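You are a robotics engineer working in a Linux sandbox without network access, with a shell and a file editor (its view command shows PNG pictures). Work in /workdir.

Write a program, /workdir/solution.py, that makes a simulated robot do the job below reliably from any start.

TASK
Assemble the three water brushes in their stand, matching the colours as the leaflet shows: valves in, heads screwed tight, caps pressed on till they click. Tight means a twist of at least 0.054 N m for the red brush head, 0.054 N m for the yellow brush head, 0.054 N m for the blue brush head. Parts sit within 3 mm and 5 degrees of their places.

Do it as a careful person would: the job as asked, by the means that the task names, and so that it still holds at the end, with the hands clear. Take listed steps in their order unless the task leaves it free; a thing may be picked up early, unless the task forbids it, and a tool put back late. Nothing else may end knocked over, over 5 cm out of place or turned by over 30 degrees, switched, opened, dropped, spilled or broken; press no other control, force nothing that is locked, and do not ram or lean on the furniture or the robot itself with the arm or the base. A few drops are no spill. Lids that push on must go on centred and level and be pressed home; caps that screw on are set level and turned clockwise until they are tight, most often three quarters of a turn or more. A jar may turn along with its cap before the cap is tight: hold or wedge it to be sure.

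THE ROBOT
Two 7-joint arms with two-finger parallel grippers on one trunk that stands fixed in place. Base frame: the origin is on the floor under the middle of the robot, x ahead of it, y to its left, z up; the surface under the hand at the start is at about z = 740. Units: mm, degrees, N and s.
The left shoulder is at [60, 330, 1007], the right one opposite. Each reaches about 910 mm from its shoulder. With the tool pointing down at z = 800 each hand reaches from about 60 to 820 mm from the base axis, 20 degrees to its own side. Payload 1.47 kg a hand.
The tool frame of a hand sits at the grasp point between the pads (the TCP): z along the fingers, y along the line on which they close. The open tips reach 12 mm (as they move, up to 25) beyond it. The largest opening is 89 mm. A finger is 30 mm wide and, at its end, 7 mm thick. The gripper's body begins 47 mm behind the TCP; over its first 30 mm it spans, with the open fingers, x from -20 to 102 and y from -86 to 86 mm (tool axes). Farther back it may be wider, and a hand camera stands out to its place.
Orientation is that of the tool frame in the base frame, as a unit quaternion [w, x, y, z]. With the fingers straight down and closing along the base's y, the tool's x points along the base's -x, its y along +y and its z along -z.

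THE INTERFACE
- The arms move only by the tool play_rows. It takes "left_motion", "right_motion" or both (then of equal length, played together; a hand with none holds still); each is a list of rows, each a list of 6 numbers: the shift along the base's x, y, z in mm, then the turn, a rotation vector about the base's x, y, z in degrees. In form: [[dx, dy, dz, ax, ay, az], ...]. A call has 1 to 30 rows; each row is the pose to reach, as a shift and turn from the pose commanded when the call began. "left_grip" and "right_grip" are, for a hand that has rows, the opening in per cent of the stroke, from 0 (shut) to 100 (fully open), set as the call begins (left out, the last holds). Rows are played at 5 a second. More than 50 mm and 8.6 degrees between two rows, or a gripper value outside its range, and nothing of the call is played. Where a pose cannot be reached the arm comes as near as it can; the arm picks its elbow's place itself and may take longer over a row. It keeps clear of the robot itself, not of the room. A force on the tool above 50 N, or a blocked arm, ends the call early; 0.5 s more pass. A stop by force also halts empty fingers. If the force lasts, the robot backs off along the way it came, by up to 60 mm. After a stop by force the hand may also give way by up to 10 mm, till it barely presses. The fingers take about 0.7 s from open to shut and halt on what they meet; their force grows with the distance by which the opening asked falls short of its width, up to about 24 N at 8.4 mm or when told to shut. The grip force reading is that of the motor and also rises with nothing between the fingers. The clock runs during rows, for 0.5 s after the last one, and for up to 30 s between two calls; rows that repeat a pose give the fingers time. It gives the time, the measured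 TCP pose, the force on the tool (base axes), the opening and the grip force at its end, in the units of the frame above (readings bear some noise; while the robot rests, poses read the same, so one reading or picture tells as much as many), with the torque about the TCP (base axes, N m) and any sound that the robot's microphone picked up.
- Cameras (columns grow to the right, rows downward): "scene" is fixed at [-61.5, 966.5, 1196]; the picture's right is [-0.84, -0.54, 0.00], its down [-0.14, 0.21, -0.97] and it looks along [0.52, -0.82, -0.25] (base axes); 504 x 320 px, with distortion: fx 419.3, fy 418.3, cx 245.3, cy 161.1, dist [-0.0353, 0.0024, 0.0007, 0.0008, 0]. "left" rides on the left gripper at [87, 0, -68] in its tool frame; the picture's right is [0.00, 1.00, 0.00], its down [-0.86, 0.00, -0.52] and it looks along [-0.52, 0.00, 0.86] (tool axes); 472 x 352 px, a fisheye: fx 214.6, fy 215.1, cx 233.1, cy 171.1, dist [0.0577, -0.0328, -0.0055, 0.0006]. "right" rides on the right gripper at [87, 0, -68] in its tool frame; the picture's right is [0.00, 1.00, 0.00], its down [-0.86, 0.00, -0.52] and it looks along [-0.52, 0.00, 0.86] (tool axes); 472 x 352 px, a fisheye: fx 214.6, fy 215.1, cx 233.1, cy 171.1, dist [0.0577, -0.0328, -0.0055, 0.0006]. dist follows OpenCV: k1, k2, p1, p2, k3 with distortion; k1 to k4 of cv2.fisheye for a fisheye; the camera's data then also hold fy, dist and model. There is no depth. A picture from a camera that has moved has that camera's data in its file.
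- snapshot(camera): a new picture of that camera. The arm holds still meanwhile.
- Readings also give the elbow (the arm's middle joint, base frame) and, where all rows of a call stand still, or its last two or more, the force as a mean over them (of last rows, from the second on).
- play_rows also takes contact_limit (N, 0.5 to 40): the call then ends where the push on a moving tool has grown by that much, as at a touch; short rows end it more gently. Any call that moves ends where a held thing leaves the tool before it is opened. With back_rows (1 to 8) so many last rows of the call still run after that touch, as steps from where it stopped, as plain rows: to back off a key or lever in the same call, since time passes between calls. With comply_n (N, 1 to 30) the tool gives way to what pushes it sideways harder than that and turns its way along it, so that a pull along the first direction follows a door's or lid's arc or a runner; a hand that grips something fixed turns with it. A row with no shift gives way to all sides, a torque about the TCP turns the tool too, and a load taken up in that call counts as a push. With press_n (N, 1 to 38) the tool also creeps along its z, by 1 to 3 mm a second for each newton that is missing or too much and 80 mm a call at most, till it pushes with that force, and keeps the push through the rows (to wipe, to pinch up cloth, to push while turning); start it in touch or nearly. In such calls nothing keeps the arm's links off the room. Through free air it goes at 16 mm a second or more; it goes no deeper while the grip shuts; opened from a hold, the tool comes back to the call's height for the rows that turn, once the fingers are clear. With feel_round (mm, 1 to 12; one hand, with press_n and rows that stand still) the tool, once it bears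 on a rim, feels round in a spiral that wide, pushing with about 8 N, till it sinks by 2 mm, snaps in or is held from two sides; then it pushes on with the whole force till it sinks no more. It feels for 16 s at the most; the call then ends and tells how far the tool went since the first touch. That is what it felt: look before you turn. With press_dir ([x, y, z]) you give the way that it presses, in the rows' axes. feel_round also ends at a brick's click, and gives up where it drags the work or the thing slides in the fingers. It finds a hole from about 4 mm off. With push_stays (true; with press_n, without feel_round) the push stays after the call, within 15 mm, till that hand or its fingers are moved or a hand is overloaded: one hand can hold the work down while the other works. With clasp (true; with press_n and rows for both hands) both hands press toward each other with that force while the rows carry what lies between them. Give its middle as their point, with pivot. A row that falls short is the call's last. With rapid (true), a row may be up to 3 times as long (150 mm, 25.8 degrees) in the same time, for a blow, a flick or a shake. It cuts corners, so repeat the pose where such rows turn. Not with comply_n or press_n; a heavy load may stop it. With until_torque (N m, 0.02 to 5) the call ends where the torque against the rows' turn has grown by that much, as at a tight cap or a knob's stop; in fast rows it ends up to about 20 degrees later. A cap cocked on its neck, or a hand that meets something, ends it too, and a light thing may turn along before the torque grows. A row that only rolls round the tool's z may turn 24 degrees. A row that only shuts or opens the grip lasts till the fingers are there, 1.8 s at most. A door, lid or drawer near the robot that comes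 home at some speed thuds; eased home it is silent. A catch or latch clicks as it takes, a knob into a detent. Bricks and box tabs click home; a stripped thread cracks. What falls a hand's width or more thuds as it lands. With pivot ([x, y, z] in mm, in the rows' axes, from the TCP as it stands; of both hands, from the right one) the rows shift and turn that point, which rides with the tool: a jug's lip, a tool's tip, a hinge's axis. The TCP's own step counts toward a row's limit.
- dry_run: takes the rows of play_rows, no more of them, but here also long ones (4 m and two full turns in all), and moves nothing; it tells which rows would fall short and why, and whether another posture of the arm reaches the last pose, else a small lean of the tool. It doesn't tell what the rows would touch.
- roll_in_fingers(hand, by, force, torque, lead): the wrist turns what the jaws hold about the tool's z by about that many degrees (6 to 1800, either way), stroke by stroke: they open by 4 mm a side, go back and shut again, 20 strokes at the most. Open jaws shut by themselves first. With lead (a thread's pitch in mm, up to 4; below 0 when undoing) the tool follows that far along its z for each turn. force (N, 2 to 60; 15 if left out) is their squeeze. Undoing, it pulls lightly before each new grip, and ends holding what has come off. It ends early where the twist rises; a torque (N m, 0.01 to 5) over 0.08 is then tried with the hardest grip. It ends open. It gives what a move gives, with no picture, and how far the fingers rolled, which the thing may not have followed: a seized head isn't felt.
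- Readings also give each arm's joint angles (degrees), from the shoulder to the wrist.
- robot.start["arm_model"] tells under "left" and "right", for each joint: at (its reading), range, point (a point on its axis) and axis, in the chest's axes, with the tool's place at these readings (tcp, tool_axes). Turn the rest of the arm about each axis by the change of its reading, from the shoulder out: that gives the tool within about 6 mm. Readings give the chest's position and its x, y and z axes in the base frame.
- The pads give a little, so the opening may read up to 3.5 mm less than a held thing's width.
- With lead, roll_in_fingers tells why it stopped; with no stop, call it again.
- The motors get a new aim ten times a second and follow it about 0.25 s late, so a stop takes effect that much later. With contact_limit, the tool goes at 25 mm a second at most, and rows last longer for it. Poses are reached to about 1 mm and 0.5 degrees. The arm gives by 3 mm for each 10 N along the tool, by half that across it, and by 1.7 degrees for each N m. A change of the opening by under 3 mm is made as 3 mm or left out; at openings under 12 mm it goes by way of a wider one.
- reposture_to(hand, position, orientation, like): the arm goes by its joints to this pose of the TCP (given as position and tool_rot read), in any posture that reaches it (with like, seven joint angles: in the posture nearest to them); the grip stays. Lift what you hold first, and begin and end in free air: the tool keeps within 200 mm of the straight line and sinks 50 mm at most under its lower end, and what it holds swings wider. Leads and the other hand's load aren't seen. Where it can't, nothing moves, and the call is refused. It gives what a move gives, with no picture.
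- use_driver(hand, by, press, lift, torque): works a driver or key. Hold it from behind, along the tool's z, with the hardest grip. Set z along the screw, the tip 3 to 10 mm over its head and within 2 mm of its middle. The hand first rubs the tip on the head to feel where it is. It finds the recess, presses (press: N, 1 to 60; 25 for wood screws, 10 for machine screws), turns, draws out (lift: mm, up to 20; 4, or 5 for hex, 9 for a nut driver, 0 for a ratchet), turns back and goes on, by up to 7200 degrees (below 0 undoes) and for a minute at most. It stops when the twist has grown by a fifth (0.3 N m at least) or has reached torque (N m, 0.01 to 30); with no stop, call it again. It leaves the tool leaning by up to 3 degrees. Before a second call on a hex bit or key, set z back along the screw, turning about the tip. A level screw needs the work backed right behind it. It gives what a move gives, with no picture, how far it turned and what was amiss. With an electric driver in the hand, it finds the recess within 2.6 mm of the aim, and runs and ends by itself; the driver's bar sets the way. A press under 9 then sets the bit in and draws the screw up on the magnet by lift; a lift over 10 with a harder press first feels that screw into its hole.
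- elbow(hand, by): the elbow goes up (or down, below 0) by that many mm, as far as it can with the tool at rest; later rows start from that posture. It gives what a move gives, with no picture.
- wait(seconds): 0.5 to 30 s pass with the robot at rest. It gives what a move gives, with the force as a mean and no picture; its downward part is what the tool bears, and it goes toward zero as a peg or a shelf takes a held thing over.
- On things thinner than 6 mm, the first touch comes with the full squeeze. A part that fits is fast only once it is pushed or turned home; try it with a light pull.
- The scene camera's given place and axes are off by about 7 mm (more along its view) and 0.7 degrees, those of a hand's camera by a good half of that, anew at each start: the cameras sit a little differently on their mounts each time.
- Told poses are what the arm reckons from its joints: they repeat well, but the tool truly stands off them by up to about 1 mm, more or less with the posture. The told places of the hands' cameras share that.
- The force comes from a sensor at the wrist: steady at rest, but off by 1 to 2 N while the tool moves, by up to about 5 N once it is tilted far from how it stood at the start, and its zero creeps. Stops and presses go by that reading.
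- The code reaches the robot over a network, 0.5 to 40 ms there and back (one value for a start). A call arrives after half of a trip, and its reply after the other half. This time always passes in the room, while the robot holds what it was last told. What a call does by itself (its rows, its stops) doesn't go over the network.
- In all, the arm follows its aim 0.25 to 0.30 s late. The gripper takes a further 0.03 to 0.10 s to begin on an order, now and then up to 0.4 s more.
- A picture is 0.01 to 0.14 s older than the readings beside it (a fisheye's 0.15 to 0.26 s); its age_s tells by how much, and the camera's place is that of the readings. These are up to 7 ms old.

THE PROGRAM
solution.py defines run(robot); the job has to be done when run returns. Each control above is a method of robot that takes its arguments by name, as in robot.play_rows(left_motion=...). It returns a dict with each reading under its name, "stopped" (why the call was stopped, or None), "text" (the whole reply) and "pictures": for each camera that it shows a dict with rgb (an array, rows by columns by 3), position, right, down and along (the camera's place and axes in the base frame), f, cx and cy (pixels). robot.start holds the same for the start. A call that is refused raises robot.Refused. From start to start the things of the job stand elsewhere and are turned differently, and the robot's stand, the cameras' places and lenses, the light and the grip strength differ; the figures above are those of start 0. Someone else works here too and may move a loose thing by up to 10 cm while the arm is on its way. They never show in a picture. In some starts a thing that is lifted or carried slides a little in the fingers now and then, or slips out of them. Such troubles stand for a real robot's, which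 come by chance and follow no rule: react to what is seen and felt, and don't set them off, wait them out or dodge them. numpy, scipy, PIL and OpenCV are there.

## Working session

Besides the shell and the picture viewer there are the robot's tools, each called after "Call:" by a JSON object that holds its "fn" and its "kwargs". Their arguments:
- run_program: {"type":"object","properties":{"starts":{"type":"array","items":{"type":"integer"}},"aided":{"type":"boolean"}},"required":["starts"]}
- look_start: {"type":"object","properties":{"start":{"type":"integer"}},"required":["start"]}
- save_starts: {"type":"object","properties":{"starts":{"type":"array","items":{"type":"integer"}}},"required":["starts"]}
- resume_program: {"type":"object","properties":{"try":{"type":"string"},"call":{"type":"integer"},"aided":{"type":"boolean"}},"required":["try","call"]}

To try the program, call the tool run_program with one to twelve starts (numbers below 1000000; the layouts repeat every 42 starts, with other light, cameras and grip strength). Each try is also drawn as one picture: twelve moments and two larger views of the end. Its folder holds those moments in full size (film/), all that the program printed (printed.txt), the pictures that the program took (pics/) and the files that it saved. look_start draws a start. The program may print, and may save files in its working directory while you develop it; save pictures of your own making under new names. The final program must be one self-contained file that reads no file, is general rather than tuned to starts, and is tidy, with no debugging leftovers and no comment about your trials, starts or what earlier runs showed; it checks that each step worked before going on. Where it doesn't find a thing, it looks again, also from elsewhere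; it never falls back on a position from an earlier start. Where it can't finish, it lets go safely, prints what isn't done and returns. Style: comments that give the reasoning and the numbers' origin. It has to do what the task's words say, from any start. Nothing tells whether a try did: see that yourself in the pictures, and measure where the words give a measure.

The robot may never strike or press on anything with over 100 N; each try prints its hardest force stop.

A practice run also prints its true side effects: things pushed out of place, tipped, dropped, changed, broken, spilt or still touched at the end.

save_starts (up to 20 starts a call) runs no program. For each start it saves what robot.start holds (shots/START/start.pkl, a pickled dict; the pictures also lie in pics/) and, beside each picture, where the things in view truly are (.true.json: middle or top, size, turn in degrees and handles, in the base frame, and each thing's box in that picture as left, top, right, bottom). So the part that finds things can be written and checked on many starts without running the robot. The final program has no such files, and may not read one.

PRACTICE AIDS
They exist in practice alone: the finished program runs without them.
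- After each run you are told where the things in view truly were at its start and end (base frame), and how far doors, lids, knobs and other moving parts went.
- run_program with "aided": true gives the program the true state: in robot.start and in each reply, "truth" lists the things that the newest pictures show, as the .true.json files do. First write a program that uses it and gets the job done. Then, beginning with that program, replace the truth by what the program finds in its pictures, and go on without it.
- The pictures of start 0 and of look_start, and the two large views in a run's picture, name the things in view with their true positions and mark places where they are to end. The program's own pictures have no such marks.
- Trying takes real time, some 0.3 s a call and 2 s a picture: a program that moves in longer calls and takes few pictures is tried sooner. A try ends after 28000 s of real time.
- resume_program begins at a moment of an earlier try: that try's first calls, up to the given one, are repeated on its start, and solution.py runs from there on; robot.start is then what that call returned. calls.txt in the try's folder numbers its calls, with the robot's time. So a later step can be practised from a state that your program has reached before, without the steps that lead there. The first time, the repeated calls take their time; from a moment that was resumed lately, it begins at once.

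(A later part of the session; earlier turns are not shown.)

```bash
cd /workdir; cat > tools/truth.py <<'E'
import json,pickle,sys
def things(s):
    out={}
    for c in ['scene','left','right']:
        for t in json.load(open(f'/workdir/shots/{s}/pics/000_{c}.true.json'))['things']:
            out[(t['name'],str(t.get('centre',t.get('top'))))]=t
    return sorted(out.values(),key=lambda t:t['name'])
if __name__=='__main__':
    for s in map(int,sys.argv[1:]):
        d=pickle.load(open(f'/workdir/shots/{s}/start.pkl','rb'))
        print('START',s,d['left_position'],d['right_position'],d['chest position'])
        for t in things(s):
            print('   ',t['name'].ljust(28),*[f'{v}' if k in('centre','size','yaw','tilt','foot_top_z') else f'{k}={v}' for k,v in t.items() if k not in('name','box')])
E
python3 tools/truth.py 1 2 3 4 42
```

```text
START 1 [383.4, 258.8, 1098.3] [378.2, -573.5, 1091.3] [0.1, 0.0, 1007.0]
    blue brush cap               [639.0, -200.0, 759.0] [20.0, 20.0, 49.0] 114.0 90 [749.0, 769.0]
    blue brush head              [751.0, -188.0, 749.0] [20.0, 20.0, 63.0] 1.0 90 [737.0, 761.0]
    blue water brush barrel      [608.0, 278.0, 768.0] [20.0, 15.0, 102.0] -88.0 90 [761.0, 776.0]
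    flow valve                   [697.0, 388.0, 751.0] [12.0, 12.0, 22.0] 130.0 0 [740.0, 762.0]
    flow valve                   [729.0, 186.0, 760.0] [12.0, 12.0, 22.0] 179.0 0 [749.0, 771.0]
    flow valve                   [667.0, 182.0, 760.0] [12.0, 12.0, 22.0] -101.0 0 [749.0, 771.0]
    red brush cap                [679.0, -341.0, 750.0] [20.0, 20.0, 49.0] 95.0 90 [738.0, 762.0]
    red brush head               [575.0, -238.0, 778.0] [20.0, 20.0, 58.0] 36.0 0 [749.0, 806.0]
    red painting shirt           [562.0, -487.0, 762.0] corners=[[443.0, -507.0, 764.0], [510.0, -579.0, 746.0], [697.0, -510.0, 773.0], [500.0, -370.0, 747.0]] top_z=803.0 own_corners=[[542.0, -529.0, 741.0], [577.0, -494.0, 762.0], [496.0, -571.0, 743.0], [637.0, -519.0, 741.0]] lies_open=0.24 neck=[484.0, -387.0, 744.0]
    red water brush barrel       [611.0, 216.0, 768.0] [20.0, 15.0, 102.0] -88.0 90 [761.0, 776.0]
    water brush parts board      [637.0, 279.0, 751.0] [200.0, 200.0, 23.0] -88.0 0 [740.0, 763.0]
    water brush stand            [536.0, 79.0, 758.0] [176.0, 72.0, 36.0] 8.0 0 [740.0, 776.0]
    yellow brush cap             [611.0, -161.0, 759.0] [20.0, 20.0, 49.0] 111.0 90 [749.0, 769.0]
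    yellow brush head            [684.0, -116.0, 759.0] [20.0, 20.0, 60.0] 175.0 90 [749.0, 769.0]
    yellow water brush barrel    [606.0, 340.0, 768.0] [20.0, 15.0, 102.0] -88.0 90 [761.0, 776.0]
START 2 [432.4, 166.2, 1033.8] [400.7, -231.7, 1095.7] [-0.0, -0.1, 1007.1]
    blue brush cap               [536.0, -321.0, 758.0] [20.0, 20.0, 49.0] 104.0 89 [746.0, 771.0]
    blue brush head              [686.0, -364.0, 750.0] [20.0, 20.0, 63.0] 146.0 90 [736.0, 764.0]
    blue water brush barrel      [612.0, 228.0, 768.0] [20.0, 15.0, 102.0] -88.0 90 [761.0, 776.0]
    flow valve                   [536.0, 218.0, 751.0] [12.0, 12.0, 22.0] -56.0 0 [740.0, 762.0]
    flow valve                   [728.0, 327.0, 760.0] [12.0, 12.0, 22.0] 50.0 0 [749.0, 771.0]
    flow valve                   [609.0, 134.0, 760.0] [12.0, 12.0, 22.0] -82.0 0 [749.0, 771.0]
    red brush cap                [771.0, -253.0, 750.0] [20.0, 20.0, 49.0] 168.0 90 [736.0, 764.0]
    red brush head               [652.0, -277.0, 758.0] [20.0, 20.0, 58.0] 152.0 90 [746.0, 770.0]
    red water brush barrel       [614.0, 166.0, 768.0] [20.0, 15.0, 102.0] -88.0 90 [761.0, 776.0]
    water brush parts board      [641.0, 229.0, 751.0] [200.0, 200.0, 23.0] -88.0 0 [740.0, 763.0]
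    water brush parts board      [627.0, -222.0, 748.0] [200.0, 200.0, 17.0] -85.0 0 [740.0, 757.0]
    water brush stand            [587.0, 39.0, 758.0] [176.0, 72.0, 36.0] 16.0 0 [740.0, 776.0]
    yellow brush cap             [538.0, -148.0, 759.0] [20.0, 20.0, 49.0] 5.0 91 [746.0, 771.0]
    yellow brush head            [787.0, -328.0, 750.0] [20.0, 20.0, 60.0] -50.0 90 [737.0, 763.0]
    yellow water brush barrel    [610.0, 290.0, 768.0] [20.0, 15.0, 102.0] -88.0 90 [761.0, 776.0]
START 3 [437.0, 152.2, 1017.2] [415.8, -203.9, 1088.8] [-0.0, -0.1, 1007.0]
    blue brush cap               [648.0, -216.0, 759.0] [20.0, 20.0, 49.0] -74.0 90 [746.0, 772.0]
    blue brush head              [452.0, -331.0, 750.0] [20.0, 20.0, 63.0] -148.0 90 [736.0, 763.0]
    blue water brush barrel      [606.0, 230.0, 768.0] [20.0, 15.0, 102.0] -90.0 90 [761.0, 776.0]
    flow valve                   [680.0, 125.0, 751.0] [12.0, 12.0, 22.0] -142.0 0 [740.0, 762.0]
    flow valve                   [615.0, 138.0, 760.0] [12.0, 12.0, 22.0] 101.0 0 [749.0, 771.0]
    red brush cap                [663.0, -300.0, 759.0] [20.0, 20.0, 49.0] -148.0 90 [748.0, 770.0]
    red brush head               [642.0, -354.0, 750.0] [20.0, 20.0, 58.0] 7.0 90 [739.0, 761.0]
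    red water brush barrel       [606.0, 168.0, 768.0] [20.0, 15.0, 102.0] -90.0 90 [761.0, 776.0]
    water brush parts board      [635.0, 230.0, 751.0] [200.0, 200.0, 23.0] -90.0 0 [740.0, 763.0]
    water brush parts board      [635.0, -230.0, 748.0] [200.0, 200.0, 17.0] -90.0 0 [740.0, 757.0]
    water brush stand            [532.0, -1.0, 758.0] [176.0, 72.0, 36.0] 67.0 0 [740.0, 776.0]
    yellow brush cap             [670.0, -127.0, 758.0] [20.0, 20.0, 49.0] -15.0 89 [746.0, 771.0]
    yellow brush head            [555.0, -221.0, 759.0] [20.0, 20.0, 60.0] -12.0 90 [748.0, 769.0]
    yellow water brush barrel    [606.0, 292.0, 768.0] [20.0, 15.0, 102.0] -90.0 90 [761.0, 776.0]
START 4 [421.7, 190.7, 1040.7] [440.5, -140.2, 1031.2] [-0.0, 0.0, 1007.1]
    blue brush cap               [723.0, -93.0, 759.0] [20.0, 20.0, 49.0] -90.0 91 [746.0, 771.0]
    blue brush head              [729.0, -173.0, 758.0] [20.0, 20.0, 63.0] -109.0 90 [746.0, 770.0]
    blue water brush barrel      [611.0, 283.0, 768.0] [20.0, 15.0, 102.0] -83.0 90 [761.0, 776.0]
    flow valve                   [801.0, 312.0, 746.0] [12.0, 12.0, 22.0] -118.0 90 [739.0, 753.0]
    flow valve                   [655.0, 450.0, 746.0] [12.0, 12.0, 22.0] 166.0 90 [738.0, 753.0]
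    flow valve                   [608.0, 253.0, 760.0] [12.0, 12.0, 22.0] -169.0 0 [749.0, 771.0]
    red brush cap                [660.0, -261.0, 759.0] [20.0, 20.0, 49.0] 37.0 90 [748.0, 769.0]
    red brush head               [646.0, -9.0, 750.0] [20.0, 20.0, 58.0] 92.0 90 [736.0, 764.0]
    red water brush barrel       [618.0, 221.0, 768.0] [20.0, 15.0, 102.0] -83.0 90 [761.0, 776.0]
    water brush parts board      [635.0, -180.0, 748.0] [200.0, 200.0, 17.0] -90.0 0 [740.0, 757.0]
    water brush parts board      [639.0, 286.0, 751.0] [200.0, 200.0, 23.0] -83.0 0 [740.0, 763.0]
    water brush stand            [553.0, 67.0, 758.0] [176.0, 72.0, 36.0] -54.0 0 [740.0, 776.0]
    yellow brush cap             [533.0, -164.0, 759.0] [20.0, 20.0, 49.0] 147.0 115 [739.0, 778.0]
    yellow brush head            [718.0, -212.0, 759.0] [20.0, 20.0, 60.0] 115.0 90 [746.0, 771.0]
    yellow water brush barrel    [603.0, 344.0, 768.0] [20.0, 15.0, 102.0] -83.0 90 [761.0, 776.0]
START 42 [431.0, 168.8, 1002.6] [419.2, -195.7, 1028.4] [0.0, -0.1, 1006.8]
    blue brush cap               [636.0, -252.0, 759.0] [20.0, 20.0, 49.0] 88.0 90 [748.0, 770.0]
    blue brush head              [540.0, -208.0, 758.0] [20.0, 20.0, 63.0] -10.0 90 [746.0, 770.0]
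    blue water brush barrel      [573.0, 195.0, 768.0] [20.0, 15.0, 102.0] -97.0 90 [761.0, 776.0]
    flow valve                   [674.0, 92.0, 760.0] [12.0, 12.0, 22.0] -151.0 0 [749.0, 771.0]
    flow valve                   [705.0, 276.0, 760.0] [12.0, 12.0, 22.0] -31.0 0 [749.0, 771.0]
    flow valve                   [599.0, 286.0, 760.0] [12.0, 12.0, 22.0] 6.0 0 [749.0, 771.0]
    red brush cap                [767.0, -206.0, 750.0] [20.0, 20.0, 49.0] 8.0 90 [736.0, 763.0]
    red brush head               [792.0, -296.0, 750.0] [20.0, 20.0, 58.0] 172.0 90 [739.0, 761.0]
    red water brush barrel       [566.0, 134.0, 768.0] [20.0, 15.0, 102.0] -97.0 90 [761.0, 776.0]
    water brush parts board      [602.0, 192.0, 751.0] [200.0, 200.0, 23.0] -97.0 0 [740.0, 763.0]
    water brush parts board      [635.0, -280.0, 748.0] [200.0, 200.0, 17.0] -90.0 0 [740.0, 757.0]
    water brush stand            [542.0, -48.0, 758.0] [176.0, 72.0, 36.0] 104.0 0 [740.0, 776.0]
    yellow brush cap             [757.0, -360.0, 750.0] [20.0, 20.0, 49.0] 3.0 90 [738.0, 761.0]
    yellow brush head            [622.0, -375.0, 759.0] [20.0, 20.0, 60.0] -170.0 90 [746.0, 772.0]
    yellow water brush barrel    [581.0, 257.0, 768.0] [20.0, 15.0, 102.0] -97.0 90 [761.0, 776.0]
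```

```bash
cd /workdir; cat > tools/mont.py <<'E'
import sys,cv2,numpy as np
# mont.py out cols scale files...
out=sys.argv[1]; cols=int(sys.argv[2]); s=float(sys.argv[3]); fs=sys.argv[4:]
ims=[]
for f in fs:
    a=cv2.imread(f); a=cv2.resize(a,None,fx=s,fy=s,interpolation=cv2.INTER_CUBIC if s>1 else cv2.INTER_AREA)
    cv2.putText(a,f[-28:],(3,12),0,0.4,(0,255,0),1); ims.append(a)
h=max(i.shape[0] for i in ims); w=max(i.shape[1] for i in ims)
rows=(len(ims)+cols-1)//cols
M=np.zeros((rows*h,cols*w,3),np.uint8)
for k,i in enumerate(ims):
    M[k//cols*h:k//cols*h+i.shape[0],k%cols*w:k%cols*w+i.shape[1]]=i
cv2.imwrite(out,M)
E
python3 tools/mont.py v/a.png 3 1.1 $(for s in 1 2 3 4; do echo shots/$s/pics/000_scene.png shots/$s/pics/000_right.png shots/$s/pics/000_left.png; done)
```

```text
(no output)
```

View /workdir/v/a.png

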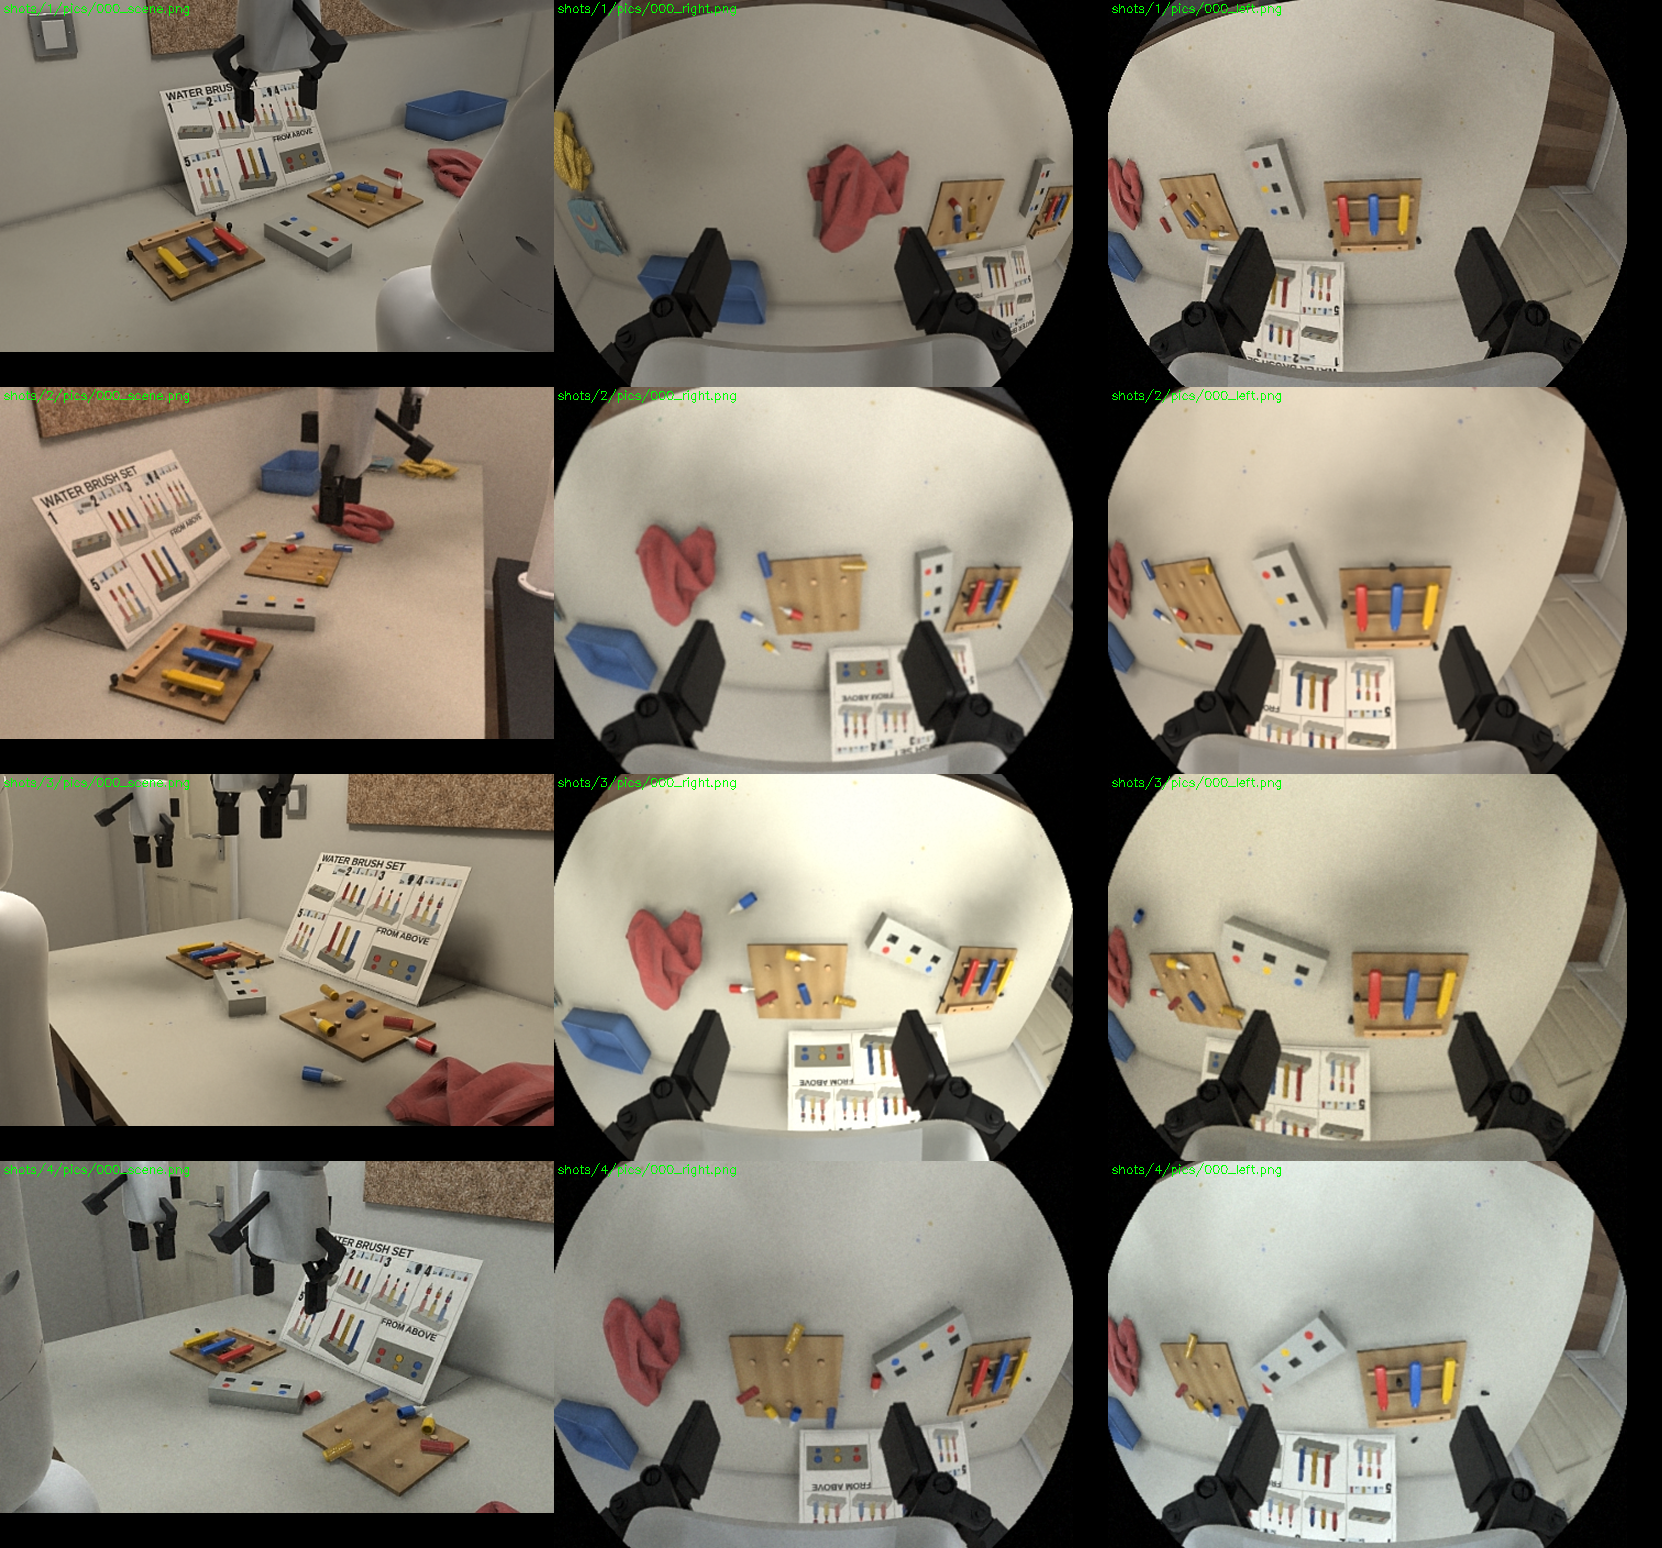

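```bash
cd /workdir; cat > tools/layouts.py <<'E'
import sys; sys.path.insert(0,'tools')
from truth import things
import numpy as np, cv2
def draw(s):
    S=0.42; W=int(1100*S); H=int(560*S)
    im=np.full((H,W,3),235,np.uint8)
    P=lambda x,y:(int((550-y)*S),int((900-x)*S))
    for t in sorted(things(s),key=lambda t:-(t.get('size',[0])[0])):
        if 'size' not in t:
            if 'corners' in t: cv2.polylines(im,[np.array([P(*c[:2]) for c in t['corners']])],True,(150,150,255),1)
            continue
        c=t['centre']; n=t['name']; sz=t['size']; yaw=np.radians(t['yaw'])
        col=(0,0,220) if 'red' in n else (0,190,230) if 'yellow' in n else (220,60,0) if 'blue' in n else (0,0,0) if 'valve' in n else (120,120,120) if 'stand' in n else (120,170,210)
        a,b=sz[0],sz[1]
        if t['tilt']>45: a,b=sz[0],sz[2]
        u=np.array([np.cos(yaw),np.sin(yaw)]); v=np.array([-u[1],u[0]])
        pts=[np.array(c[:2])+i*a/2*u+j*b/2*v for i,j in((1,1),(1,-1),(-1,-1),(-1,1))]
        cv2.fillPoly(im,[np.array([P(*p) for p in pts])],col)
        if 'head' in n or 'cap' in n or 'valve' in n:
            cv2.putText(im,n.split()[-1][0]+('' if t['tilt']==90 else str(t['tilt'])),tuple(np.add(P(*c[:2]),(6,-3))),0,0.33,(0,100,0),1)
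    cv2.putText(im,str(s),(3,15),0,0.6,(0,0,0),2); cv2.rectangle(im,(0,0),(W-1,H-1),(0,0,0))
    return im
for k in range(2):
    ims=[draw(s) for s in range(21*k,21*k+21)]
    cv2.imwrite(f'v/lay{k}.png',np.vstack([np.hstack(ims[i*3:i*3+3]) for i in range(7)]))
import collections
for kind in ['head','cap','valve','barrel','stand','board']:
    L=[(s,t) for s in range(42) for t in things(s) if kind in t['name'] and 'size' in t]
    C=np.array([t['centre'] for s,t in L])
    print(kind,len(L),C.min(0),C.max(0),collections.Counter(t['tilt'] for s,t in L),collections.Counter(tuple(t['size']) for s,t in L))
    print('  z',collections.Counter(t['centre'][2] for s,t in L))
print(collections.Counter(t['name'] for s in range(42) for t in things(s)))
E
python3 tools/layouts.py
```

```text
head 126 [ 450. -472.  749.] [809.  -9. 778.] Counter({90: 115, 86: 4, 87: 3, 0: 1, 112: 1, 79: 1, 78: 1}) Counter({(20.0, 20.0, 63.0): 42, (20.0, 20.0, 58.0): 42, (20.0, 20.0, 60.0): 42})
  z Counter({758.0: 45, 759.0: 40, 750.0: 25, 749.0: 6, 752.0: 5, 755.0: 2, 751.0: 2, 778.0: 1})
cap 126 [ 452. -489.  750.] [917. -42. 759.] Counter({90: 100, 89: 17, 91: 3, 74: 3, 115: 1, 105: 1, 114: 1}) Counter({(20.0, 20.0, 49.0): 126})
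  z Counter({759.0: 87, 750.0: 27, 758.0: 8, 756.0: 3, 755.0: 1})
valve 110 [482.  32. 746.] [845. 450. 764.] Counter({0: 82, 90: 27, 135: 1}) Counter({(12.0, 12.0, 22.0): 110})
  z Counter({760.0: 57, 746.0: 25, 751.0: 24, 755.0: 2, 750.0: 1, 764.0: 1})
barrel 126 [533.  58. 768.] [712. 391. 768.] Counter({90: 126}) Counter({(20.0, 15.0, 102.0): 126})
  z Counter({768.0: 126})
stand 42 [ 520. -126.  758.] [675.  98. 758.] Counter({0: 42}) Counter({(176.0, 72.0, 36.0): 42})
  z Counter({758.0: 42})
board 66 [ 588. -343.  748.] [717. 328. 751.] Counter({0: 66}) Counter({(200.0, 200.0, 23.0): 35, (200.0, 200.0, 17.0): 31})
  z Counter({751.0: 35, 748.0: 31})
Counter({'flow valve': 110, 'water brush parts board': 66, 'blue brush cap': 42, 'blue brush head': 42, 'blue water brush barrel': 42, 'red brush cap': 42, 'red brush head': 42, 'red water brush barrel': 42, 'water brush stand': 42, 'yellow brush cap': 42, 'yellow brush head': 42, 'yellow water brush barrel': 42, 'red painting shirt': 14, 'water brush leaflet': 2})
```

View /workdir/v/lay0.png

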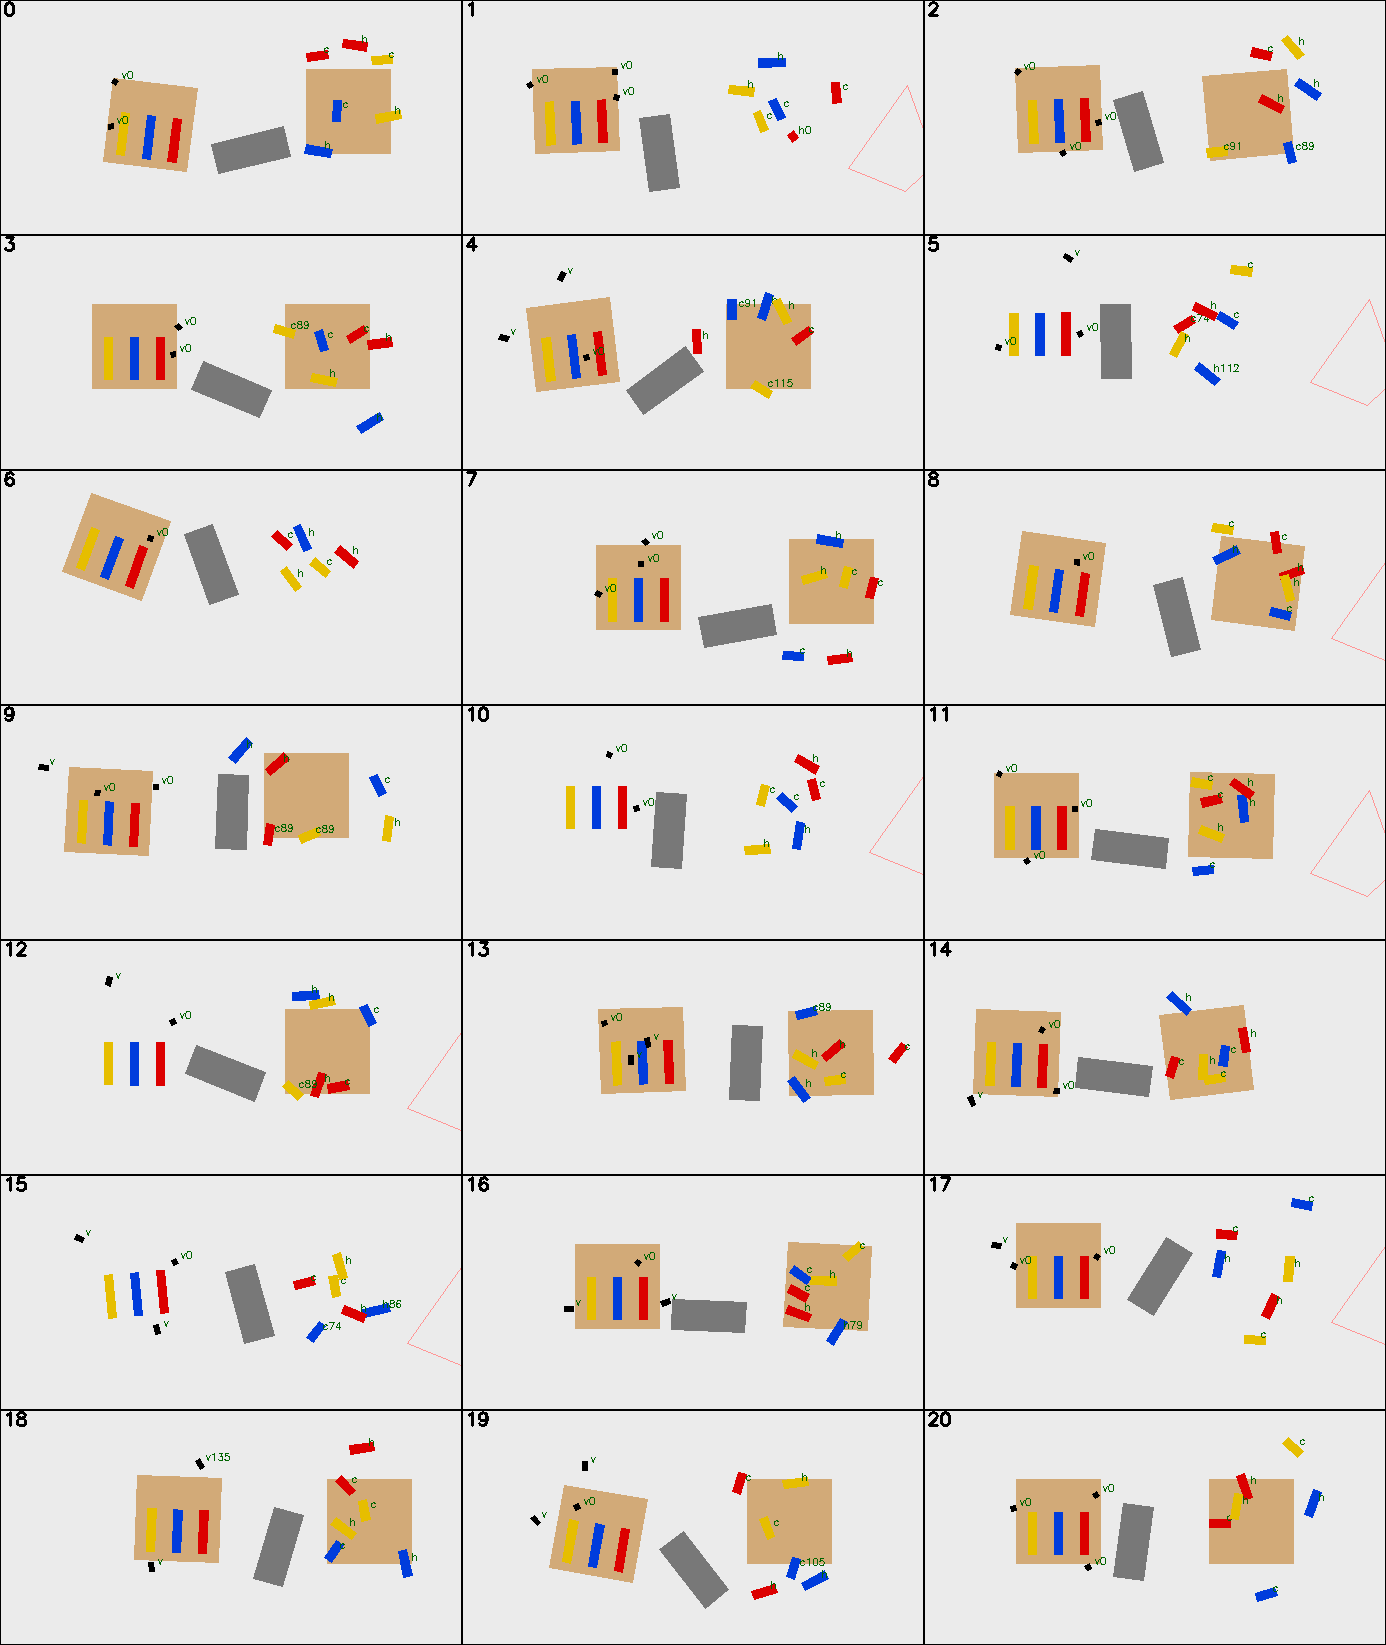

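View /workdir/v/lay1.png

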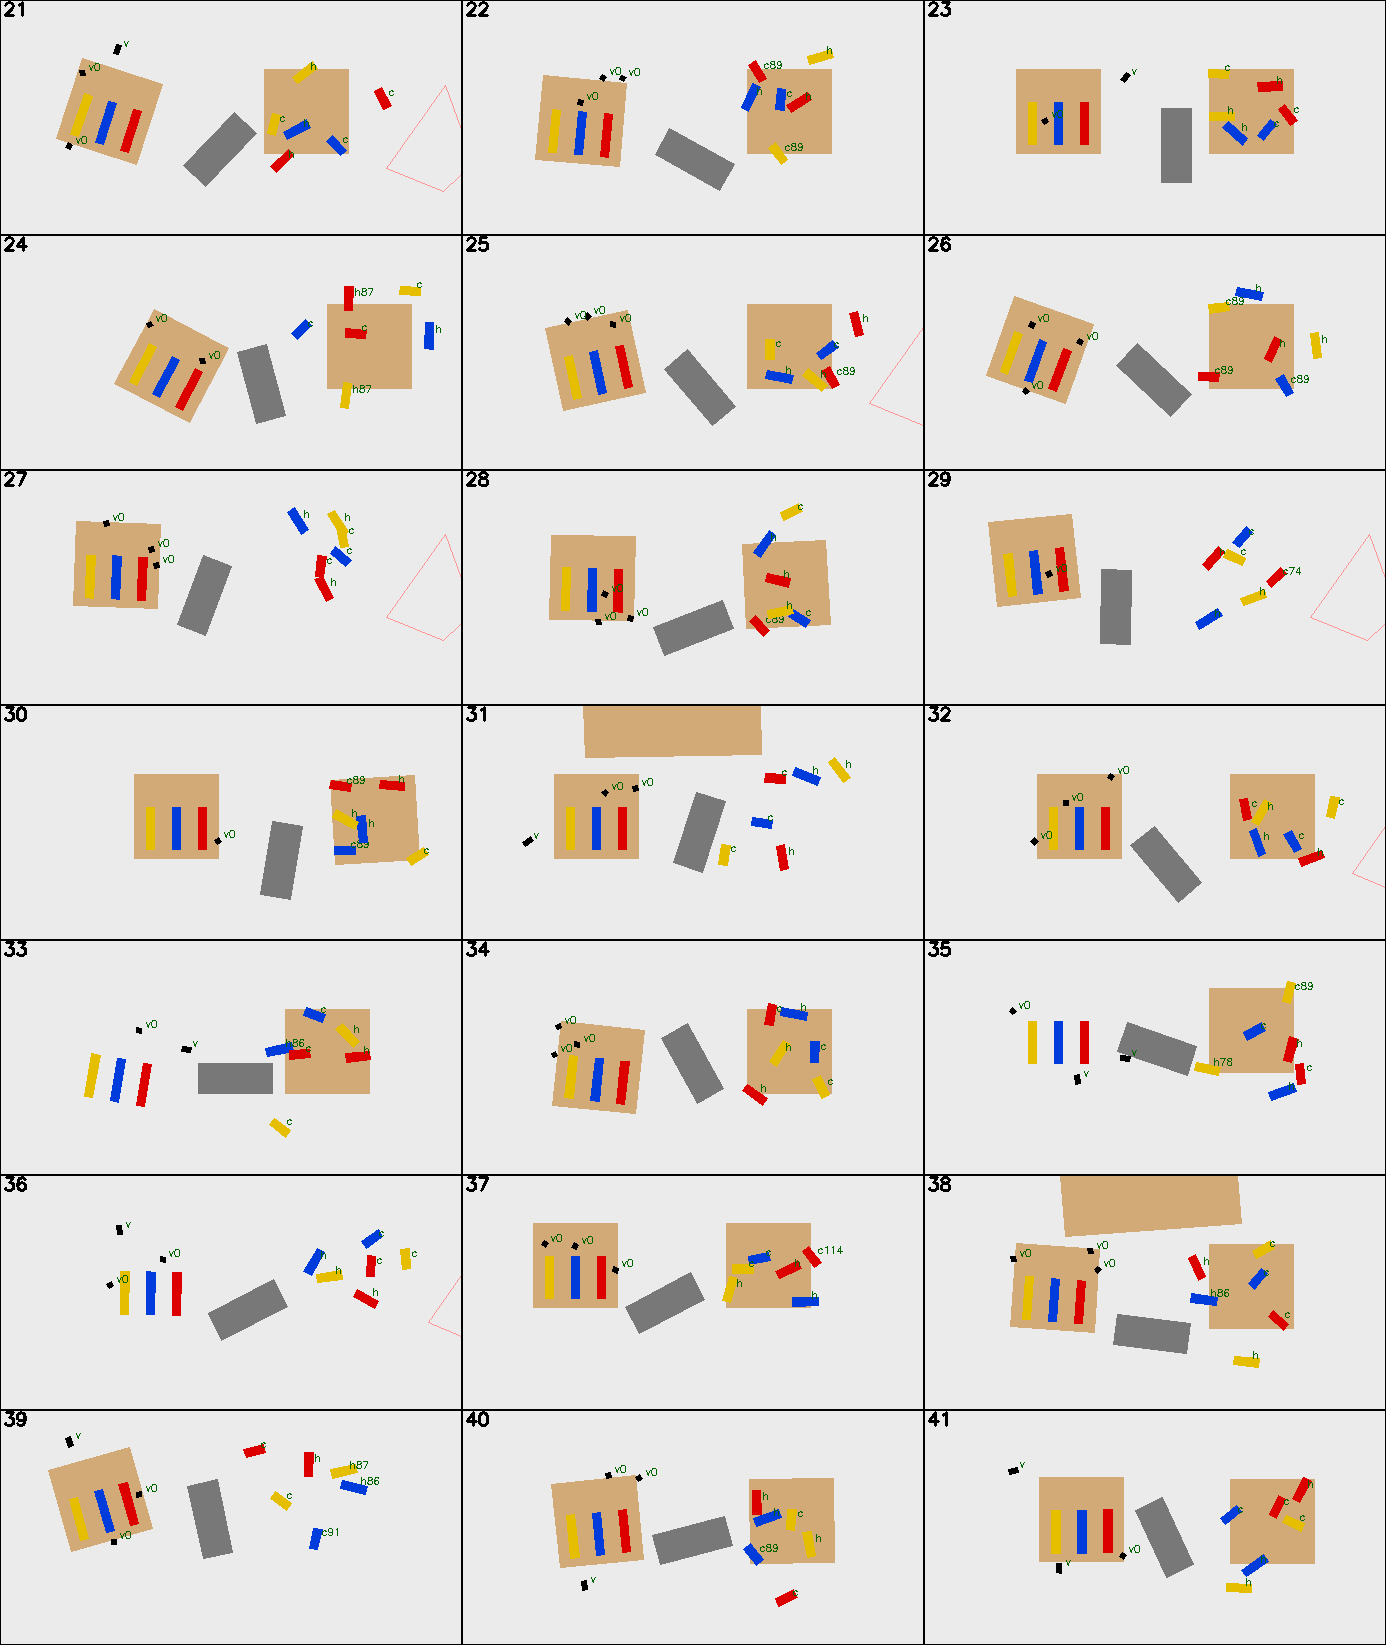

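```bash
cd /workdir; mkdir -p exp; cat > exp/base.py <<'E'
import numpy as np, cv2, pickle, time
from scipy.spatial.transform import Rotation as Rot
np.set_printoptions(precision=2, suppress=True, linewidth=200)
def q2R(q): return Rot.from_quat([q[1],q[2],q[3],q[0]]).as_matrix()
def R2q(R):
    q=Rot.from_matrix(R).as_quat(); return [float(q[3]),float(q[0]),float(q[1]),float(q[2])]
DOWN=np.diag([-1.,1,-1])
def Rz(a): return Rot.from_euler('z',a,degrees=True).as_matrix()
def Ry(a): return Rot.from_euler('y',a,degrees=True).as_matrix()
def Rx(a): return Rot.from_euler('x',a,degrees=True).as_matrix()
def ori(yaw=0,tilt=0):
    # tilt>0: fingers point towards +x (before yaw); camera (at -x) goes lower
    return Rz(yaw)@Ry(-tilt)@DOWN
class Bot:
    def __init__(s,robot):
        s.r=robot; s.last=robot.start; s.log=[]
        s.cmd={h:(np.array(s.last[h+'_position'],float),q2R(s.last[h+'_tool_rot'])) for h in('left','right')}
    def pose(s,h): return np.array(s.last[h+'_position'],float),q2R(s.last[h+'_tool_rot'])
    def sync(s,h): s.cmd[h]=s.pose(h)
    def rows(s,h,p,R,step=40,astep=8):
        p0,R0=s.cmd[h]; d=np.array(p,float)-p0; w=Rot.from_matrix(R@R0.T).as_rotvec(degrees=True)
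        n=max(1,int(np.ceil(max(np.linalg.norm(d)/step,np.linalg.norm(w)/astep))))
        return [[float(v) for v in np.r_[d,w]*(i+1)/n] for i in range(n)]
    def move(s,h,p,R=None,grip=None,step=40,astep=8,hold=0,**kw):
        if R is None: R=s.cmd[h][1]
        while True:
            rows=s.rows(h,p,R,step,astep); done=len(rows)+hold<=30
            rows=(rows+[rows[-1]]*hold)[:30]
            a={h+'_motion':rows}
            if grip is not None: a[h+'_grip']=grip
            s.last=s.r.play_rows(**a,**kw)
            p0,R0=s.cmd[h]; s.cmd[h]=(p0+rows[-1][:3],Rot.from_rotvec(rows[-1][3:],degrees=True).as_matrix()@R0)
            if s.last['stopped'] or 'press_n' in kw or 'comply_n' in kw:
                s.sync(h); break
            if done: break
        return s.last
    def show(s,h,tag=''):
        L=s.last; p,R=s.pose(h); pc,Rc=s.cmd[h]
        print(tag,h,'t',L['clock'],'p',p,'err',p-pc,Rot.from_matrix(R@Rc.T).as_rotvec(degrees=True),'F',L[h+'_wrist_force'],'T',L[h+'_torque'],'w',L[h+'_width'],L[h+'_grip_force'],'stop',L['stopped'],{k:v for k,v in L.items() if 'sound' in k})
    def snap(s,cam,tag=''):
        r=s.r.snapshot(camera=cam); pic=r['pictures'][cam]
        s.log.append(dict(tag=tag,cam=cam,pic=pic,read={k:v for k,v in s.last.items() if k not in('pictures','truth')},truth=r.get('truth')))
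        return pic
    def save(s): pickle.dump(s.log,open('log.pkl','wb'))
    def look(s,h,target,dist,yaw,tilt,tag='',px=0):
        # put the camera's axis on target
        R=ori(yaw,tilt); c=np.array([87,0,-68.]); a=Ry(-px)@np.array([-0.516,0,0.857])
        s.move(h,np.array(target,float)-R@(c+a*dist),R); s.show(h,tag); return s.snap(h,tag)
E
cat exp/base.py > solution.py; cat >> solution.py <<'E'
def run(robot):
    b=Bot(robot)
    r=b.move('right',[450,-225,1000]); print(r['text']); print(r.keys(), r['pictures'].keys())
    r=robot.snapshot(camera='right'); print(r['text']); print(r.keys())
    b.look('right',[636,-252,759],150,0,0,'cap')
    b.look('right',[540,-208,758],150,0,0,'head')
    b.look('right',[540,-208,758],135,60,0,'head2')
    b.look('right',[540,-208,758],135,90,10,'head3')
    b.move('right',[560,-260,900],ori(0,0))
    b.look('right',[542,-48,776],150,14,-20,'stand')
    b.move('right',[450,-300,1000],ori(0,0))
    b.move('left',[500,190,950],ori(0,0))
    b.look('left',[573,195,768],160,0,-20,'barrel')
    b.look('left',[674,92,760],140,0,0,'valve')
    b.look('left',[620,195,768],140,-70,0,'barrel2')
    b.move('left',[500,190,950],ori(0,0))
    b.look('left',[830,60,870],260,0,15,'leaflet')
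    print(robot.dry_run(left_motion=[[600,0,0,0,0,0]])['text'])
    b.save()
E
```

```text
(no output)
```

Call:
{"fn": "run_program", "kwargs": {"starts": [42], "aided": true}}

```text
start 42: the program ran to its end; ended at 28 s after 25 calls; force stops 0; side effects: none; picture: runs/005_start42/film.png
truly, at the start (base frame, mm): water brush stand middle [542.0, -48.0, 758.0], turned 104.0 degrees; red water brush barrel middle [566.0, 134.0, 768.0], turned -97.0 degrees; flow valve middle [674.0, 92.0, 760.0], turned -151.0 degrees; yellow water brush barrel middle [581.0, 257.0, 768.0], turned -97.0 degrees; flow valve middle [705.0, 276.0, 760.0], turned -31.0 degrees; blue water brush barrel middle [573.0, 195.0, 768.0], turned -97.0 degrees; flow valve middle [599.0, 286.0, 760.0], turned 6.0 degrees; red brush head middle [792.0, -296.0, 750.0], turned 172.0 degrees; red brush cap middle [767.0, -206.0, 750.0], turned 8.0 degrees; yellow brush head middle [622.0, -375.0, 759.0], turned -170.0 degrees; yellow brush cap middle [757.0, -360.0, 750.0], turned 3.0 degrees; blue brush head middle [540.0, -208.0, 758.0], turned -10.0 degrees; blue brush cap middle [636.0, -252.0, 759.0], turned 88.0 degrees; water brush parts board middle [602.0, 192.0, 751.0], turned -97.0 degrees; water brush parts board middle [635.0, -280.0, 748.0], turned -90.0 degrees
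truly, at the end (base frame, mm): water brush stand middle [542.0, -48.0, 758.0], turned 104.0 degrees; red water brush barrel middle [566.0, 134.0, 768.0], turned -97.0 degrees; flow valve middle [674.0, 92.0, 760.0], turned -151.0 degrees; yellow water brush barrel middle [581.0, 257.0, 768.0], turned -97.0 degrees; flow valve middle [705.0, 276.0, 760.0], turned -31.0 degrees; blue water brush barrel middle [573.0, 195.0, 768.0], turned -97.0 degrees; flow valve middle [599.0, 286.0, 760.0], turned 6.0 degrees; red brush head middle [792.0, -296.0, 750.0], turned 172.0 degrees; red brush cap middle [767.0, -206.0, 750.0], turned 8.0 degrees; yellow brush head middle [622.0, -375.0, 759.0], turned -170.0 degrees; yellow brush cap middle [757.0, -360.0, 750.0], turned 3.0 degrees; blue brush head middle [540.0, -208.0, 758.0], turned -10.0 degrees; blue brush cap middle [636.0, -252.0, 759.0], turned 88.0 degrees; water brush leaflet middle [875.0, -50.0, 873.0], turned -90.0 degrees; water brush parts board middle [602.0, 192.0, 751.0], turned -97.0 degrees; water brush parts board middle [635.0, -280.0, 748.0], turned -90.0 degrees
04.0]
right_position: [449.7, -225.0, 1000.1]
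right_tool_rot: [-0.001, -0.001, 1.0, 0.0]
right_wrist_force: [-0.4, 0.4, -0.1]
right_torque: [-0.04, -0.07, 0.0]
right_width: 88.8
right_grip_force: 0.0
right_joint angles: [81.1, -27.6, -56.3, 124.8, -23.7, 72.9, -144.8]
right_elbow: [86.0, -444.8, 1279.9]
right joints allow a turn about the tool's z of: [340.0, -60.0]
chest position: [0.0, -0.1, 1006.8]
chest axes: [[1.0, 0.0, 0.0], [0.0, 1.0, -0.0001], [0.0, 0.0001, 1.0]]
dict_keys(['stopped', 'text', 'clock', 'left_position', 'left_tool_rot', 'left_wrist_force', 'left_torque', 'left_width', 'left_grip_force', 'left_joint angles', 'left_elbow', 'right_position', 'right_tool_rot', 'right_wrist_force', 'right_torque', 'right_width', 'right_grip_force', 'right_joint angles', 'right_elbow', "right joints allow a turn about the tool's z of", 'chest position', 'chest axes', 'truth', 'pictures']) dict_keys([])
taken
dict_keys(['stopped', 'text', 'taken', 'truth', 'pictures'])
cap right t 3.0 p [ 645.3 -251.8  819.9] err [-0.3   0.2   0.35] [-0.    0.23  0.11] F [-0.5, -0.1, -0.4] T [0.03, -0.09, 0.0] w 88.8 0.0 stop None {}
head right t 4.3 p [ 549.2 -208.5  818.5] err [-0.4  -0.5  -0.05] [-0.   -0.11 -0.  ] F [0.1, 0.0, 0.0] T [0.0, 0.0, 0.0] w 88.8 0.0 stop None {}
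head2 right t 6.5 p [ 548.8 -194.4  806.5] err [ 0.13 -1.42  0.81] [ 0.21 -0.14 -3.03] F [-0.8, 0.2, -0.2] T [-0.02, -0.12, 0.0] w 88.8 0.0 stop None {}
head3 right t 7.2 p [ 548.  -195.   806.5] err [ 8.    4.21 -1.48] [ -9.57   2.84 -32.43] F [-0.5, 0.0, -0.1] T [0.01, -0.07, 0.0] w 88.8 0.0 stop None {}
stand right t 11.9 p [576.6 -72.7 839.1] err [  5.75 -31.89   9.49] [-14.7    3.44 -32.42] F [-0.6, -0.7, 0.1] T [0.1, -0.09, -0.07] w 88.8 0.1 stop None {}
barrel left t 18.4 p [601.5 194.6 832.1] err [ 0.69 -0.4   0.67] [ 0.11  0.04 -0.02] F [0.0, -0.1, -0.3] T [0.01, 0.02, 0.0] w 88.8 0.1 stop None {}
valve left t 20.6 p [689.4  92.2 812.6] err [0.64 0.2  0.62] [-0.11  0.11  0.  ] F [-0.3, -0.2, 0.0] T [0.02, -0.04, 0.0] w 88.8 0.1 stop None {}
barrel2 left t 22.7 p [646.1 155.5 818.6] err [ 21.05 -25.63  -1.38] [-0.09  0.07 21.33] F [-0.5, 0.1, -0.3] T [-0.01, -0.07, 0.01] w 88.8 0.0 stop None {}
leaflet left t 28.3 p [740.3  45.3 999.1] err [ -4.08 -14.7   -8.24] [-5.28  1.43 20.69] F [0.0, 0.1, -0.3] T [-0.01, -0.02, 0.01] w 88.8 0.0 stop None {}
left hand would fall short: row 1 (row 1: the arm is stretched; short by 600.0 mm and 0.0 degrees; no clear posture reaches the last pose from here)
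```

```bash
cd /workdir; ls runs/005_start42 runs/005_start42/pics; cat runs/005_start42/calls.txt | cut -c1-200 | head -12; head -12 runs/005_start42/printed.txt; P=runs/005_start42/pics; python3 tools/mont.py v/a.png 2 2 $(ls $P/*right.png | tail -5 | sed -n '1p;2p;3p;5p')
```

```text
runs/005_start42:
calls.txt
film
film.png
log.pkl
pics
printed.txt
solution.py

runs/005_start42/pics:
000_left.json
000_left.png
000_right.json
000_right.png
000_scene.json
000_scene.png
002_right.json
002_right.png
004_right.json
004_right.png
006_right.json
006_right.png
009_right.json
009_right.png
011_right.json
011_right.png
015_right.json
015_right.png
020_left.json
020_left.png
022_left.json
022_left.png
024_left.json
024_left.png
028_left.json
028_left.png
1 1.0 s play_rows
2 1.0 s snapshot
3 3.0 s play_rows
4 3.0 s snapshot
5 4.3 s play_rows
6 4.3 s snapshot
7 6.5 s play_rows
8 6.5 s snapshot
9 7.2 s play_rows
10 7.2 s snapshot
11 10.2 s play_rows
12 11.9 s play_rows
clock: 1.0
left_position: [431.0, 168.9, 1002.5]
left_tool_rot: [0.0, -0.001, 1.0, 0.0]
left_wrist_force: [0.1, 0.1, 0.1]
left_torque: [-0.01, 0.02, 0.0]
left_width: 88.8
left_grip_force: 0.1
left_joint angles: [39.0, -14.2, -14.2, 125.4, -3.7, 68.4, -153.3]
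left_elbow: [51.0, 354.0, 1304.0]
right_position: [449.7, -225.0, 1000.1]
right_tool_rot: [-0.001, -0.001, 1.0, 0.0]
right_wrist_force: [-0.4, 0.4, -0.1]
```

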